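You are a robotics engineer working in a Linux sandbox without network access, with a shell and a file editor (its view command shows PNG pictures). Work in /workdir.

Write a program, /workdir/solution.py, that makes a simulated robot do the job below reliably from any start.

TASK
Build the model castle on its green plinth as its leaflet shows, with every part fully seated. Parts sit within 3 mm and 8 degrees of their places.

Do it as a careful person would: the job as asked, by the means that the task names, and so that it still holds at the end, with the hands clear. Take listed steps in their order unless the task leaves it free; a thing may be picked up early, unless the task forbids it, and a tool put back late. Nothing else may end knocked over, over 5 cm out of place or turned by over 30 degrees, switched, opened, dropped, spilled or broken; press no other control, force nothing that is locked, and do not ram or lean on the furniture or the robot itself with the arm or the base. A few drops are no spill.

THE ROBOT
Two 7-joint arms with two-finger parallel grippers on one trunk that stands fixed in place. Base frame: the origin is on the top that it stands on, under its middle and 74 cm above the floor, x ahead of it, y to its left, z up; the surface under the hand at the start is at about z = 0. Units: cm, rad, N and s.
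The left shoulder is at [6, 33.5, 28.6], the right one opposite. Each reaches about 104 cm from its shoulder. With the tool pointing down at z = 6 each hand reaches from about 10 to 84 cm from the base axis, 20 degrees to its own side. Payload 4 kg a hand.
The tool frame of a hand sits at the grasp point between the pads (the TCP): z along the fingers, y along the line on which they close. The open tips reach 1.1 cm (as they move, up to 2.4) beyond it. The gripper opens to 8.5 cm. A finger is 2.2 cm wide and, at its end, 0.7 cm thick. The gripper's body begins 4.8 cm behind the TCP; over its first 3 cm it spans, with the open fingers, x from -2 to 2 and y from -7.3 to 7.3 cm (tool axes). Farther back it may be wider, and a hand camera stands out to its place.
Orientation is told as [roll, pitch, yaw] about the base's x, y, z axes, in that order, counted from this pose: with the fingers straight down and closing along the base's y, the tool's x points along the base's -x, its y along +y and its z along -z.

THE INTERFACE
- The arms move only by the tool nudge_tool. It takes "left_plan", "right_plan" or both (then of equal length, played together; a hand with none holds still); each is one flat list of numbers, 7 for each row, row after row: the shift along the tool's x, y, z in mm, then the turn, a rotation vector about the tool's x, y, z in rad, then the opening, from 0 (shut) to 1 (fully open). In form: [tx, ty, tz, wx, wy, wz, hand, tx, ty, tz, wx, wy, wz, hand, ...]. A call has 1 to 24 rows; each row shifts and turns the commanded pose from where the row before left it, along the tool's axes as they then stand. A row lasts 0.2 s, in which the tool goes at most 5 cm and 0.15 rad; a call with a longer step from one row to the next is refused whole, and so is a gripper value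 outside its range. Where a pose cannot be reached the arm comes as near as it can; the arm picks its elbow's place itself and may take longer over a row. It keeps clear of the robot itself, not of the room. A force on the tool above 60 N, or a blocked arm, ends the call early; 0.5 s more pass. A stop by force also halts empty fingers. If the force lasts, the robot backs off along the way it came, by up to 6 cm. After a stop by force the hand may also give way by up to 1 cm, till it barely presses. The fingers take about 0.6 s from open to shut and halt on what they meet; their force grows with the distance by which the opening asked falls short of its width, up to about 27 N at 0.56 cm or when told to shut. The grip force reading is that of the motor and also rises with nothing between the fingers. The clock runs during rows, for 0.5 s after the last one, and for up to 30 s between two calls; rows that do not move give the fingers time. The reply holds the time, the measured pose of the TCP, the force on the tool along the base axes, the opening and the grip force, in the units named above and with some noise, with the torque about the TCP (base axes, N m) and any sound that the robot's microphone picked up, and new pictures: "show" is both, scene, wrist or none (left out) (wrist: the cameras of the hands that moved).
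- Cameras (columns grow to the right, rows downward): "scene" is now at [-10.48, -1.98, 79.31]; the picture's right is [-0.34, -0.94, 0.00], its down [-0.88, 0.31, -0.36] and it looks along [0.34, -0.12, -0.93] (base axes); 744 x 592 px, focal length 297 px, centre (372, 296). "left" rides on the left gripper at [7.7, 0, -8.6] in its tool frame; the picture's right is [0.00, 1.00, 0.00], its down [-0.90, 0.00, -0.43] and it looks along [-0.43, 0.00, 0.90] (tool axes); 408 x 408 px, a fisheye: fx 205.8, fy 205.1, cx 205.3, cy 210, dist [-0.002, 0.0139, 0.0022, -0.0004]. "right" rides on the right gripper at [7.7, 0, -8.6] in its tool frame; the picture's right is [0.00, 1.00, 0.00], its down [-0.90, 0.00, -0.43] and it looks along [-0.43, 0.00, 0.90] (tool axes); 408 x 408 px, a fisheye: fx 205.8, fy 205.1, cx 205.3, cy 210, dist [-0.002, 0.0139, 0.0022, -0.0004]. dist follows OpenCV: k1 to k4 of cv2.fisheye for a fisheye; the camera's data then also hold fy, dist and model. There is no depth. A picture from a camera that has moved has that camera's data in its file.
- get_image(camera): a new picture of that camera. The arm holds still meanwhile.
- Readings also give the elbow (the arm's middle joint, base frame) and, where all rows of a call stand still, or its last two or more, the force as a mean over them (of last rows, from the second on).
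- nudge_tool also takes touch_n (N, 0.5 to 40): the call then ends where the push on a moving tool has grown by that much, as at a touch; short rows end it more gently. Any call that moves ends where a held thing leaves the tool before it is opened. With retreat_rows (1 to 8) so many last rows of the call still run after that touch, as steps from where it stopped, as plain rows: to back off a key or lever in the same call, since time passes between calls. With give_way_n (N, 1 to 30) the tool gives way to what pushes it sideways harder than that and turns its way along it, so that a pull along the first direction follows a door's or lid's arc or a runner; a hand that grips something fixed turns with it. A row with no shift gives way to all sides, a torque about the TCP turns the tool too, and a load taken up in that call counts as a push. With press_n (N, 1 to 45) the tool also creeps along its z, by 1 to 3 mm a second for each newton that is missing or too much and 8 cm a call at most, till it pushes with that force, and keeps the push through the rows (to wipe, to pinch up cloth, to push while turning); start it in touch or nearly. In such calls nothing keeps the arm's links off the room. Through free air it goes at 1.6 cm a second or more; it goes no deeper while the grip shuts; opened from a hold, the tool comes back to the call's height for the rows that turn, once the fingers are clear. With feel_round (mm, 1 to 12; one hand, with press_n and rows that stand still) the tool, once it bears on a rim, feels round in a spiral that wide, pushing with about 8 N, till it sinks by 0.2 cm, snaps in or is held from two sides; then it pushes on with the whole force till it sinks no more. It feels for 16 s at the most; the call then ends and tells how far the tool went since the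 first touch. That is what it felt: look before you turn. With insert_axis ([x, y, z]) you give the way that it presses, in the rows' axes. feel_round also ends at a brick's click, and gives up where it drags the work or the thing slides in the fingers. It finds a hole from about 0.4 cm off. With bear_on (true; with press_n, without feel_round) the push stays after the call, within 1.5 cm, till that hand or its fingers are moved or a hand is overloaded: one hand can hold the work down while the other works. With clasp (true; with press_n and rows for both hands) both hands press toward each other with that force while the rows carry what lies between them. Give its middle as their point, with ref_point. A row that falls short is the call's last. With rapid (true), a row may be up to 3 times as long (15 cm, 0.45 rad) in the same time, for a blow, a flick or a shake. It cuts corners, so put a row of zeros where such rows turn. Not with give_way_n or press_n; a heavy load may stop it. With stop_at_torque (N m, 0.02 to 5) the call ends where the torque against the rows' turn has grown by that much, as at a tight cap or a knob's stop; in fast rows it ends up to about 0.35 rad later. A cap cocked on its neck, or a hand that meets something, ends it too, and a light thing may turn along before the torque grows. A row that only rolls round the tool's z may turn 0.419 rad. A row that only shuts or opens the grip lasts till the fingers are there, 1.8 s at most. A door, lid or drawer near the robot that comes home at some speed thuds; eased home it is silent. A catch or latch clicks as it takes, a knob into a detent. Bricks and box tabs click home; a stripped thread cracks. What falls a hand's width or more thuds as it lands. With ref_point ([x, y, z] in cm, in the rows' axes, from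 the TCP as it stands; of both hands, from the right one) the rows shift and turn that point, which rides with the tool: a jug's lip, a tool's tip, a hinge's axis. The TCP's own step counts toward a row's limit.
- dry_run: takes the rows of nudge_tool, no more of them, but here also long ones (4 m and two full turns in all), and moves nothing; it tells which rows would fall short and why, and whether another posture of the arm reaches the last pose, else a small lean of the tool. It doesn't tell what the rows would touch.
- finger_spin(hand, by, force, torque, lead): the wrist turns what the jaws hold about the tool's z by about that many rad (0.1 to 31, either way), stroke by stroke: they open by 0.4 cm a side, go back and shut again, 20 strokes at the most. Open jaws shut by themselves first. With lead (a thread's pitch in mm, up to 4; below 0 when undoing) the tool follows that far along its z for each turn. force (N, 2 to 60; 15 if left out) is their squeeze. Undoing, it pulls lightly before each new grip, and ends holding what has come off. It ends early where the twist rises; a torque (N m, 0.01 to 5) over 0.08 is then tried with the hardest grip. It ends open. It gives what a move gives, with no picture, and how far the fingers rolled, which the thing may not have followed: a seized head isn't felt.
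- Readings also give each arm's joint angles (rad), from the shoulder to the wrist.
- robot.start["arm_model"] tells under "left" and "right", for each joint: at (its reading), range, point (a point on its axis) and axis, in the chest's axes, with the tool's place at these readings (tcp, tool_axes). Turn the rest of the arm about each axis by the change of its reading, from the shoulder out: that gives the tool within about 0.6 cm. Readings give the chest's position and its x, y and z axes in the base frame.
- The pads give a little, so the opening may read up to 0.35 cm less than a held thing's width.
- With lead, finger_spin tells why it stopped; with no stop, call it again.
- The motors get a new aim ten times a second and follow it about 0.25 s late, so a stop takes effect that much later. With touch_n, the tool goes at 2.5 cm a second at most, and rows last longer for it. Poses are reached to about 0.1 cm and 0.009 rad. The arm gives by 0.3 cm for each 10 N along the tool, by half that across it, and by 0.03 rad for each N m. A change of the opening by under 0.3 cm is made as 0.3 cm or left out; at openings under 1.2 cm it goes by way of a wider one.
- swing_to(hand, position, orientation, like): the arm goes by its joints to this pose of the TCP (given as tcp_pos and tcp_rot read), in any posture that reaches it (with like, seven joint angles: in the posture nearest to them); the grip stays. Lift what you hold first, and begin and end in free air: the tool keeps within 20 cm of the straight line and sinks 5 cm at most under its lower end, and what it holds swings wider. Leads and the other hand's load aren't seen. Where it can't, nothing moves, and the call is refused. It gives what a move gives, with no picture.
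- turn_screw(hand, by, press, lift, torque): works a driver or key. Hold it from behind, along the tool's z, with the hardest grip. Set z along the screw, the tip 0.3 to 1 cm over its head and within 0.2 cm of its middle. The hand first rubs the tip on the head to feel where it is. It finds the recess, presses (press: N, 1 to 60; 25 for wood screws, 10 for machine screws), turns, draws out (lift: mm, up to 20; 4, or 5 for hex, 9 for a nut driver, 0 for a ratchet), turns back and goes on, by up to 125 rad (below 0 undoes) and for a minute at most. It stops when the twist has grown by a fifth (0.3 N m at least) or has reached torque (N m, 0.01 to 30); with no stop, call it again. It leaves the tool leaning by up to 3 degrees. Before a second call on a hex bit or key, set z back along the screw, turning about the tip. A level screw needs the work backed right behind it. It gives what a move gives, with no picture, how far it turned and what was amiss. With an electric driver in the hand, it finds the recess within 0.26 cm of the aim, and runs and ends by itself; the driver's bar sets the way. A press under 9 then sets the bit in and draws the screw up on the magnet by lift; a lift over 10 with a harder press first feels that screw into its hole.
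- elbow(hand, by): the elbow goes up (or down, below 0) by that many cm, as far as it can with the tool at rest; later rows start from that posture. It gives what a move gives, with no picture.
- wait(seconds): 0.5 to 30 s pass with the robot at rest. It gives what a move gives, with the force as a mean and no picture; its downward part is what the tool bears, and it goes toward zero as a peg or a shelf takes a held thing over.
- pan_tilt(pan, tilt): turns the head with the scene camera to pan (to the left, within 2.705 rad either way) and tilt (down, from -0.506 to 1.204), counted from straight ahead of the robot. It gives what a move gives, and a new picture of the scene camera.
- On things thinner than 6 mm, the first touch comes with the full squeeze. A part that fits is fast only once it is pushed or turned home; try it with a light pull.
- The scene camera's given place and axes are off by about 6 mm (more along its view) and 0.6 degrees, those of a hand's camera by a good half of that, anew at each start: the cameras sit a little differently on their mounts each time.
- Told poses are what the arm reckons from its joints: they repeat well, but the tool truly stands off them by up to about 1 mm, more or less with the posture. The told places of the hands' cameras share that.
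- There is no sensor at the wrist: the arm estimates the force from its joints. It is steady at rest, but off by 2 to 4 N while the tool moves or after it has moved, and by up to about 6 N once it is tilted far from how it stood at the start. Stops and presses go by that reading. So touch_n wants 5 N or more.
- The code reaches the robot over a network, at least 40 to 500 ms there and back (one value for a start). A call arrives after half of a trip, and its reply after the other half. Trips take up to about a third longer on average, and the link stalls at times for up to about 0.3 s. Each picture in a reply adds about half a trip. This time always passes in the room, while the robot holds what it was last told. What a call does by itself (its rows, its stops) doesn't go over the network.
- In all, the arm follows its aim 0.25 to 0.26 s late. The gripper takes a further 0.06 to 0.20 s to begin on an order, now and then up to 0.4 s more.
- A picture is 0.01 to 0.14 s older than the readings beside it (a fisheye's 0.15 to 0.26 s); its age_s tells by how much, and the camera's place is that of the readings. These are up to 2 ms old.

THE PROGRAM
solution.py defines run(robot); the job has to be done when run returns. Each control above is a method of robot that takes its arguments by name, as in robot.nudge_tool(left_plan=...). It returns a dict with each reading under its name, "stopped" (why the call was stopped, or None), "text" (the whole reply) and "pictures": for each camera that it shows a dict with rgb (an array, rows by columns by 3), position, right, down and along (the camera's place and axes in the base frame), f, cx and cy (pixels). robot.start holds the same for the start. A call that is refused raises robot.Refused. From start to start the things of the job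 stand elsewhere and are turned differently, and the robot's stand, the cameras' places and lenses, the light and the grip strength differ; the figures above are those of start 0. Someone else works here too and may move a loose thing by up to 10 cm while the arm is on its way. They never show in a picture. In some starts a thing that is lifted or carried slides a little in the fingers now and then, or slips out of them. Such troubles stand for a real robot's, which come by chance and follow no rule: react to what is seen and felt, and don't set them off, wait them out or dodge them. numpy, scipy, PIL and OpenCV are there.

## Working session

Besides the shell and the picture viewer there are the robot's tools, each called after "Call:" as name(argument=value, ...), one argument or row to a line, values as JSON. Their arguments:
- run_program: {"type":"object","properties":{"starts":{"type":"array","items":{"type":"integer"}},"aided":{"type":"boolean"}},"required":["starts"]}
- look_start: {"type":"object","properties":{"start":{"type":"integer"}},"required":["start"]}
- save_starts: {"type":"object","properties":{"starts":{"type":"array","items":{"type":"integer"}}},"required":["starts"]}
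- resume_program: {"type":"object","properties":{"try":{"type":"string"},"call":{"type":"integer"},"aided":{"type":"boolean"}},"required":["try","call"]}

Start 0 reads:
time: 0.0
left_tcp_pos: [43.31, 15.37, 34.98]
left_tcp_rot: [0.0, 0.0, 0.0]
left_force: [0.0, 0.0, 0.0]
left_moment: [0.0, 0.0, 0.0]
left_grip_width: 8.53
left_finger_force: 0.1
left_joint angles: [-0.054, 0.311, -0.689, 1.426, 0.197, 1.475, 2.512]
left_elbow: [18.41, 34.4, 68.79]
right_tcp_pos: [48.43, -24.69, 28.27]
right_tcp_rot: [0.0, 0.0, 0.0]
right_force: [0.0, 0.0, 0.0]
right_moment: [0.0, 0.0, 0.0]
right_grip_width: 8.53
right_finger_force: 0.0
right_joint angles: [-0.527, 0.579, -1.194, 1.527, 0.543, 1.403, 2.442]
right_elbow: [25.01, -45.21, 64.11]
chest position: [-0.01, -0.01, 28.57]
chest axes: [[1.0, 0.0004, 0.0], [-0.0004, 1.0, 0.0], [0.0, 0.0, 1.0]]
head pan, tilt: [-0.346, 1.201]
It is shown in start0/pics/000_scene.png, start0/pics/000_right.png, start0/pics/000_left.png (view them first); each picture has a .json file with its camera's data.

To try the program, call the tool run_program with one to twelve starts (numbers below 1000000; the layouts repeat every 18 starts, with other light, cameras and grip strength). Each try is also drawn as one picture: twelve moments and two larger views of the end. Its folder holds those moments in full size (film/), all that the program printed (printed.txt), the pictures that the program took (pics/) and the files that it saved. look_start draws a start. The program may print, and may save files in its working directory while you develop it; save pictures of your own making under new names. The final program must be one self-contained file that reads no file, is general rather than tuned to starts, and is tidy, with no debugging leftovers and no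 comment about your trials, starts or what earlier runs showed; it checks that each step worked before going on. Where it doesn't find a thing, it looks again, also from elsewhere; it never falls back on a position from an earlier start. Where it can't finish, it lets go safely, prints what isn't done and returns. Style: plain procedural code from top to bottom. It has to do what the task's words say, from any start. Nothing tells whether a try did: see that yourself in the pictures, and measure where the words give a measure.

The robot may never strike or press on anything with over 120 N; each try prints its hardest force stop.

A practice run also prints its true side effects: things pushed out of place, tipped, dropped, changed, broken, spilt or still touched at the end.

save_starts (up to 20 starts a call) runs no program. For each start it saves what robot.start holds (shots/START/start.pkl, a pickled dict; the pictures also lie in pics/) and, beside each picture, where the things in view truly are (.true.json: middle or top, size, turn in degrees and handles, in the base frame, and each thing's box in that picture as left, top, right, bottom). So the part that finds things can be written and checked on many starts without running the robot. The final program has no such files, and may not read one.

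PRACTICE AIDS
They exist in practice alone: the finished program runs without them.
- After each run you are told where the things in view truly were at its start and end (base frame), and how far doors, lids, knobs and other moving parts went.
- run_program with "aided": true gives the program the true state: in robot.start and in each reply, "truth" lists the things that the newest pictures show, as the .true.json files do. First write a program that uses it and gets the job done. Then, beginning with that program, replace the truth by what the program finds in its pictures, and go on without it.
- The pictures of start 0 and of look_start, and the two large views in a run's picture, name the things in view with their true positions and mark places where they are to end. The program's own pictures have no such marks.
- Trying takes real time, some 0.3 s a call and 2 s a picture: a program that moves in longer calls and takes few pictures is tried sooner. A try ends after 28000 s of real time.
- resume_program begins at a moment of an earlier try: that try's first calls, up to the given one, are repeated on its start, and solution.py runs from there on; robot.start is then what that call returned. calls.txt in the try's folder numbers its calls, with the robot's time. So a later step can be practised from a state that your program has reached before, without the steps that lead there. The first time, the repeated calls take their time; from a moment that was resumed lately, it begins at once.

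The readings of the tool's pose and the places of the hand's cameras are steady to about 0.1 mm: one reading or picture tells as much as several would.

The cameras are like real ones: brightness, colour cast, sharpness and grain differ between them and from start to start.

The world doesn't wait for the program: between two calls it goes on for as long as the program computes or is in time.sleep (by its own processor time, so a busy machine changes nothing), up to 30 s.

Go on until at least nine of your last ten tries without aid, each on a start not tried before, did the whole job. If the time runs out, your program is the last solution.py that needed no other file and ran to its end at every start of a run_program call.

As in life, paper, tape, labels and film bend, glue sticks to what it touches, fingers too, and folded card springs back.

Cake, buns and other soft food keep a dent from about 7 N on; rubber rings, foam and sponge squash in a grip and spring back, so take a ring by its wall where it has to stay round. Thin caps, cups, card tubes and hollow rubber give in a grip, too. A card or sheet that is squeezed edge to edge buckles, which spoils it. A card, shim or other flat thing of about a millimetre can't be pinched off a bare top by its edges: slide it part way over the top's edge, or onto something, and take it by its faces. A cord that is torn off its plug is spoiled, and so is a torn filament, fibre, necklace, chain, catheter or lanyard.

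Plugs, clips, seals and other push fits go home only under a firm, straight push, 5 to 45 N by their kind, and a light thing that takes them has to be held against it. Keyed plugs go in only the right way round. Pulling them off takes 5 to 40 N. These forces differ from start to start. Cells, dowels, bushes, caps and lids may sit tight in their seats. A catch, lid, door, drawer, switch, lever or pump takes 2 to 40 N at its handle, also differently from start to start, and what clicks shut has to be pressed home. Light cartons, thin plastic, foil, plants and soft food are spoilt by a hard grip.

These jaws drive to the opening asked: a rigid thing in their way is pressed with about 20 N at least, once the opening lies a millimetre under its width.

```bash
cd /workdir; ls -laR . | head -50; for f in start0/pics/*.json; do echo $f; cat $f; echo; done; nproc; free -g; python3 -c "import cv2, scipy, numpy; print(cv2.__version__, scipy.__version__, numpy.__version__)"
```

```text
.:
total 16
drwxr-xr-x  4 agent agent 4096 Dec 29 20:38 .
drwxr-xr-x 22 root  root  4096 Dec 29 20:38 ..
drwxr-xr-x  2 agent agent 4096 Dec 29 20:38 pics
drwxr-xr-x  3 agent agent 4096 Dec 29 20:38 start0

./pics:
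total 8
drwxr-xr-x 2 agent agent 4096 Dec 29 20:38 .
drwxr-xr-x 4 agent agent 4096 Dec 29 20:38 ..

./start0:
total 12
drwxr-xr-x 3 agent agent 4096 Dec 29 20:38 .
drwxr-xr-x 4 agent agent 4096 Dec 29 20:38 ..
drwxr-xr-x 2 agent agent 4096 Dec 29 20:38 pics

./start0/pics:
total 1120
drwxr-xr-x 2 agent agent   4096 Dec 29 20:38 .
drwxr-xr-x 3 agent agent   4096 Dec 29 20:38 ..
-rw-r--r-- 1 agent agent    267 Jan  1  1970 000_left.json
-rw-r--r-- 1 agent agent 250955 Jan  1  1970 000_left.png
-rw-r--r-- 1 agent agent    270 Jan  1  1970 000_right.json
-rw-r--r-- 1 agent agent 233265 Jan  1  1970 000_right.png
-rw-r--r-- 1 agent agent    196 Jan  1  1970 000_scene.json
-rw-r--r-- 1 agent agent 636979 Jan  1  1970 000_scene.png
start0/pics/000_left.json
{"position": [35.67, 15.37, 43.53], "right": [0.001, 1.0, -0.0008], "down": [0.9024, -0.0006, 0.431], "along": [0.431, -0.0011, -0.9024], "f": 205.8, "cx": 205.3, "cy": 210.0, "fy": 205.1, "dist": [-0.002, 0.0139, 0.0022, -0.0004], "model": "fisheye", "age_s": 0.175}
start0/pics/000_right.json
{"position": [40.71, -24.66, 36.87], "right": [0.001, 1.0, -0.0002], "down": [0.9019, -0.0008, 0.4318], "along": [0.4318, -0.0006, -0.9019], "f": 205.8, "cx": 205.3, "cy": 210.0, "fy": 205.1, "dist": [-0.002, 0.0139, 0.0022, -0.0004], "model": "fisheye", "age_s": 0.189}
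start0/pics/000_scene.json
{"position": [-10.48, -1.98, 79.31], "right": [-0.3376, -0.9413, 0.0], "down": [-0.8773, 0.3146, -0.3624], "along": [0.3411, -0.1223, -0.932], "f": 297.4, "cx": 372.0, "cy": 296.0, "age_s": 0.017}
2
               total        used        free      shared  buff/cache   available
Mem:               3           0           3           0           0           3
Swap:              0           0           0
4.12.0 1.16.1 2.3.5
```

View /workdir/start0/pics/000_scene.png

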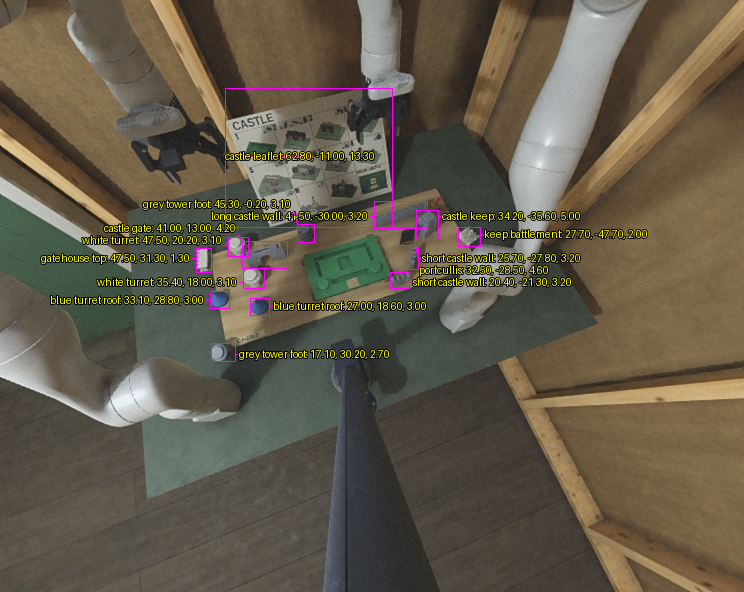

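View /workdir/start0/pics/000_right.png

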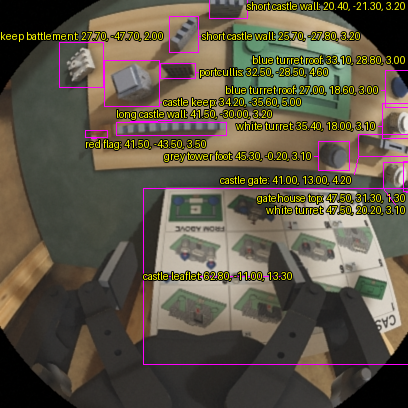

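View /workdir/start0/pics/000_left.png

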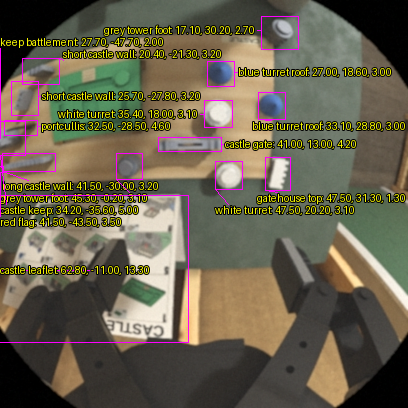

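Call:
save_starts(
  starts=[0,1,2,3,4,5,6,7,8,9,10,11,12,13,14,15,16,17],
)

```text
shots/0: start.pkl, pics/000_scene.true.json, pics/000_right.true.json, pics/000_left.true.json
shots/1: start.pkl, pics/000_scene.true.json, pics/000_right.true.json, pics/000_left.true.json
shots/2: start.pkl, pics/000_scene.true.json, pics/000_right.true.json, pics/000_left.true.json
shots/3: start.pkl, pics/000_scene.true.json, pics/000_right.true.json, pics/000_left.true.json
shots/4: start.pkl, pics/000_scene.true.json, pics/000_right.true.json, pics/000_left.true.json
shots/5: start.pkl, pics/000_scene.true.json, pics/000_right.true.json, pics/000_left.true.json
shots/6: start.pkl, pics/000_scene.true.json, pics/000_right.true.json, pics/000_left.true.json
shots/7: start.pkl, pics/000_scene.true.json, pics/000_right.true.json, pics/000_left.true.json
shots/8: start.pkl, pics/000_scene.true.json, pics/000_right.true.json, pics/000_left.true.json
shots/9: start.pkl, pics/000_scene.true.json, pics/000_right.true.json, pics/000_left.true.json
shots/10: start.pkl, pics/000_scene.true.json, pics/000_right.true.json, pics/000_left.true.json
shots/11: start.pkl, pics/000_scene.true.json, pics/000_right.true.json, pics/000_left.true.json
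shots/12: start.pkl, pics/000_scene.true.json, pics/000_right.true.json, pics/000_left.true.json
shots/13: start.pkl, pics/000_scene.true.json, pics/000_right.true.json, pics/000_left.true.json
shots/14: start.pkl, pics/000_scene.true.json, pics/000_right.true.json, pics/000_left.true.json
shots/15: start.pkl, pics/000_scene.true.json, pics/000_right.true.json, pics/000_left.true.json
shots/16: start.pkl, pics/000_scene.true.json, pics/000_right.true.json, pics/000_left.true.json
shots/17: start.pkl, pics/000_scene.true.json, pics/000_right.true.json, pics/000_left.true.json
```

```bash
cd /workdir; ls -la shots/0 shots/0/pics; cat shots/0/pics/000_scene.true.json; echo; python3 -c "
import pickle
d=pickle.load(open('shots/0/start.pkl','rb'))
for k,v in d.items():
    if k=='pictures':
        for c,p in v.items(): print(c,{a:(b if a!='rgb' else b.shape) for a,b in p.items()})
    else: print(k,':',v)
"
```

```text
shots/0:
total 2284
drwxr-xr-x  3 agent agent    4096 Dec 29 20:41 .
drwxr-xr-x 20 agent agent    4096 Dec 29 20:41 ..
drwxr-xr-x  2 agent agent    4096 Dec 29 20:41 pics
-rw-r--r--  1 agent agent 2325007 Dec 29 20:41 start.pkl

shots/0/pics:
total 1108
drwxr-xr-x 2 agent agent   4096 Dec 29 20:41 .
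drwxr-xr-x 3 agent agent   4096 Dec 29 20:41 ..
-rw-r--r-- 1 agent agent    267 Jan  1  1970 000_left.json
-rw-r--r-- 1 agent agent 232611 Jan  1  1970 000_left.png
-rw-r--r-- 1 agent agent   2604 Jan  1  1970 000_left.true.json
-rw-r--r-- 1 agent agent    270 Jan  1  1970 000_right.json
-rw-r--r-- 1 agent agent 215537 Jan  1  1970 000_right.png
-rw-r--r-- 1 agent agent   2588 Jan  1  1970 000_right.true.json
-rw-r--r-- 1 agent agent    196 Jan  1  1970 000_scene.json
-rw-r--r-- 1 agent agent 649883 Jan  1  1970 000_scene.png
-rw-r--r-- 1 agent agent   2599 Jan  1  1970 000_scene.true.json
{"time_s": 0.0, "things": [{"name": "long castle wall", "centre": [41.5, -30.0, 3.2], "size": [17.1, 1.2, 4.6], "yaw": -90.0, "tilt": 0, "foot_top_z": [0.9, 5.5], "box": [374, 201, 427, 228]}, {"name": "short castle wall", "centre": [20.4, -21.3, 3.2], "size": [5.1, 1.2, 4.6], "yaw": 90.0, "tilt": 0, "foot_top_z": [0.9, 5.5], "box": [390, 272, 409, 288]}, {"name": "short castle wall", "centre": [25.7, -27.8, 3.2], "size": [5.1, 1.2, 4.6], "yaw": -34.0, "tilt": 0, "foot_top_z": [0.9, 5.5], "box": [409, 247, 418, 269]}, {"name": "castle gate", "centre": [41.0, 13.0, 4.2], "size": [11.0, 1.6, 6.6], "yaw": -90.0, "tilt": 0, "foot_top_z": [0.9, 7.5], "box": [242, 241, 287, 268]}, {"name": "portcullis", "centre": [32.5, -28.5, 4.6], "size": [4.2, 0.4, 7.3], "yaw": -90.0, "tilt": 0, "foot_top_z": [0.9, 8.2], "box": [399, 227, 415, 245]}, {"name": "gatehouse top", "centre": [47.5, 31.3, 1.3], "size": [6.2, 2.6, 3.1], "yaw": 172.0, "tilt": 90, "foot_top_z": [0.0, 2.6], "box": [196, 248, 211, 272]}, {"name": "grey tower foot", "centre": [17.1, 30.2, 2.7], "size": [4.4, 4.4, 4.4], "yaw": 0.0, "tilt": 14, "foot_top_z": [-0.2, 5.6], "box": [211, 343, 235, 361]}, {"name": "white turret", "centre": [35.4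, 18.0, 3.1], "size": [5.0, 5.0, 4.4], "yaw": -49.0, "tilt": 0, "foot_top_z": [0.9, 5.3], "box": [243, 268, 264, 288]}, {"name": "blue turret roof", "centre": [33.1, 28.8, 3.0], "size": [4.8, 4.8, 4.2], "yaw": 164.0, "tilt": 0, "foot_top_z": [0.9, 5.1], "box": [210, 291, 229, 308]}, {"name": "grey tower foot", "centre": [45.3, -0.2, 3.1], "size": [4.4, 4.4, 4.4], "yaw": 40.0, "tilt": 0, "foot_top_z": [0.9, 5.3], "box": [297, 224, 314, 242]}, {"name": "white turret", "centre": [47.5, 20.2, 3.1], "size": [5.0, 5.0, 4.4], "yaw": -174.0, "tilt": 0, "foot_top_z": [0.9, 5.3], "box": [228, 237, 248, 256]}, {"name": "blue turret roof", "centre": [27.0, 18.6, 3.0], "size": [4.8, 4.8, 4.2], "yaw": 171.0, "tilt": 0, "foot_top_z": [0.9, 5.1], "box": [250, 298, 269, 315]}, {"name": "castle keep", "centre": [34.2, -35.6, 5.0], "size": [4.0, 4.0, 8.2], "yaw": 18.0, "tilt": 0, "foot_top_z": [0.9, 9.1], "box": [416, 210, 438, 239]}, {"name": "keep battlement", "centre": [27.7, -47.7, 2.0], "size": [4.6, 4.6, 2.7], "yaw": -159.0, "tilt": 13, "foot_top_z": [0.0, 4.0], "box": [458, 227, 480, 246]}, {"name": "red flag", "centre": [41.5, -43.5, 3.5], "size": [2.4, 0.5, 5.3], "yaw": -90.0, "tilt": 2, "foot_top_z": [0.8, 6.2]}, {"name": "castle leaflet", "centre": [62.8, -11.0, 13.3], "size": [42.0, 19.3, 26.5], "yaw": -90.0, "tilt": 0, "foot_top_z": [0.0, 26.5], "box": [225, 88, 392, 227]}]}
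stopped : None
text : time: 0.0
left_tcp_pos: [43.31, 15.37, 34.98]
left_tcp_rot: [0.0, 0.0, 0.0]
left_force: [0.0, 0.0, 0.0]
left_moment: [0.0, 0.0, 0.0]
left_grip_width: 8.53
left_finger_force: 0.1
left_joint angles: [-0.054, 0.311, -0.689, 1.426, 0.197, 1.475, 2.512]
left_elbow: [18.41, 34.4, 68.79]
right_tcp_pos: [48.43, -24.69, 28.27]
right_tcp_rot: [0.0, 0.0, 0.0]
right_force: [0.0, 0.0, 0.0]
right_moment: [0.0, 0.0, 0.0]
right_grip_width: 8.53
right_finger_force: 0.0
right_joint angles: [-0.527, 0.579, -1.194, 1.527, 0.543, 1.403, 2.442]
right_elbow: [25.01, -45.21, 64.11]
chest position: [-0.01, -0.01, 28.57]
chest axes: [[1.0, 0.0004, 0.0], [-0.0004, 1.0, 0.0], [0.0, 0.0, 1.0]]
head pan, tilt: [-0.346, 1.201]
time : 0.0
left_tcp_pos : [43.31, 15.37, 34.98]
left_tcp_rot : [0.0, 0.0, 0.0]
left_force : [0.0, 0.0, 0.0]
left_moment : [0.0, 0.0, 0.0]
left_grip_width : 8.53
left_finger_force : 0.1
left_joint angles : [-0.054, 0.311, -0.689, 1.426, 0.197, 1.475, 2.512]
left_elbow : [18.41, 34.4, 68.79]
right_tcp_pos : [48.43, -24.69, 28.27]
right_tcp_rot : [0.0, 0.0, 0.0]
right_force : [0.0, 0.0, 0.0]
right_moment : [0.0, 0.0, 0.0]
right_grip_width : 8.53
right_finger_force : 0.0
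right_joint angles : [-0.527, 0.579, -1.194, 1.527, 0.543, 1.403, 2.442]
right_elbow : [25.01, -45.21, 64.11]
chest position : [-0.01, -0.01, 28.57]
chest axes : [[1.0, 0.0004, 0.0], [-0.0004, 1.0, 0.0], [0.0, 0.0, 1.0]]
head pan, tilt : [-0.346, 1.201]
scene {'position': array([-10.48,  -1.98,  79.31]), 'right': array([-0.3376, -0.9413,  0.    ]), 'down': array([-0.8773,  0.3146, -0.3624]), 'along': array([ 0.3411, -0.1223, -0.932 ]), 'f': 297.4, 'cx': 372.0, 'cy': 296.0, 'age_s': 0.017, 'rgb': (592, 744, 3)}
right {'position': array([ 40.71, -24.66,  36.87]), 'right': array([ 1.e-03,  1.e+00, -2.e-04]), 'down': array([ 9.019e-01, -8.000e-04,  4.318e-01]), 'along': array([ 4.318e-01, -6.000e-04, -9.019e-01]), 'f': 205.8, 'cx': 205.3, 'cy': 210.0, 'fy': 205.1, 'dist': array([-0.002 ,  0.0139,  0.0022, -0.0004]), 'model': 'fisheye', 'age_s': 0.189, 'rgb': (408, 408, 3)}
left {'position': array([35.67, 15.37, 43.53]), 'right': array([ 1.e-03,  1.e+00, -8.e-04]), 'down': array([ 9.024e-01, -6.000e-04,  4.310e-01]), 'along': array([ 0.431 , -0.0011, -0.9024]), 'f': 205.8, 'cx': 205.3, 'cy': 210.0, 'fy': 205.1, 'dist': array([-0.002 ,  0.0139,  0.0022, -0.0004]), 'model': 'fisheye', 'age_s': 0.175, 'rgb': (408, 408, 3)}
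arm_model : {'left': {'at': [-0.05411, 0.31049, -0.68941, 1.42506, 0.19635, 1.4755, 2.51118], 'range': [[-3.05433, 3.05433], [-2.19911, 2.19911], [-3.05433, 3.05433], [0.03491, 2.53073], [-3.05433, 3.05433], [-2.04204, 2.04204], [-3.05433, 3.05433]], 'point': [[6.0, 33.0, -12.83], [5.97, 33.54, 0.0], [12.35, 34.52, 20.04], [18.41, 34.36, 40.19], [34.82, 21.61, 38.34], [43.32, 15.38, 37.33], [43.31, 15.37, 20.58]], 'axis': [[0.0, 0.0, -1.0], [-0.054, 0.9985, 0.0], [0.3051, 0.0165, 0.9522], [0.5631, 0.8032, -0.1943], [0.8042, -0.5868, -0.095], [0.5894, 0.8078, -0.0001], [0.0, -0.0001, -1.0]], 'slides': [False, False, False, False, False, False, False], 'tcp': [43.31, 15.36, 6.38], 'tool_axes': [[-1.0, 0.0, 0.0], [0.0, 1.0, -0.0001], [0.0, -0.0001, -1.0]]}, 'right': {'at': [-0.52779, 0.5798, -1.19346, 1.52769, 0.5428, 1.40342, 2.44119], 'range': [[-3.05433, 3.05433], [-2.19911, 2.19911], [-3.05433, 3.05433], [0.03491, 2.53073], [-3.05433, 3.05433], [-2.04204, 2.04204], [-3.05433, 3.05433]], 'point': [[6.0, -33.0, -12.83], [5.73, -33.46, 0.0], [15.37, -39.82, 17.6], [25.01, -45.17, 35.53], [40.42, -31.48, 32.4], [48.4, -24.73, 30.64], [48.4, -24.71, 13.9]], 'axis': [[0.0, 0.0, 1.0], [0.5036, 0.8639, 0.0], [-0.4733, 0.2759, -0.8366], [-0.4863, 0.71, 0.5093], [-0.7542, -0.6354, 0.1657], [-0.6443, 0.7648, -0.0001], [-0.0008, -0.0005, 1.0]], 'slides': [False, False, False, False, False, False, False], 'tcp': [48.42, -24.7, -0.31], 'tool_axes': [[-1.0, 0.0002, -0.0008], [0.0002, 1.0, 0.0005], [0.0008, 0.0005, -1.0]]}}
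```

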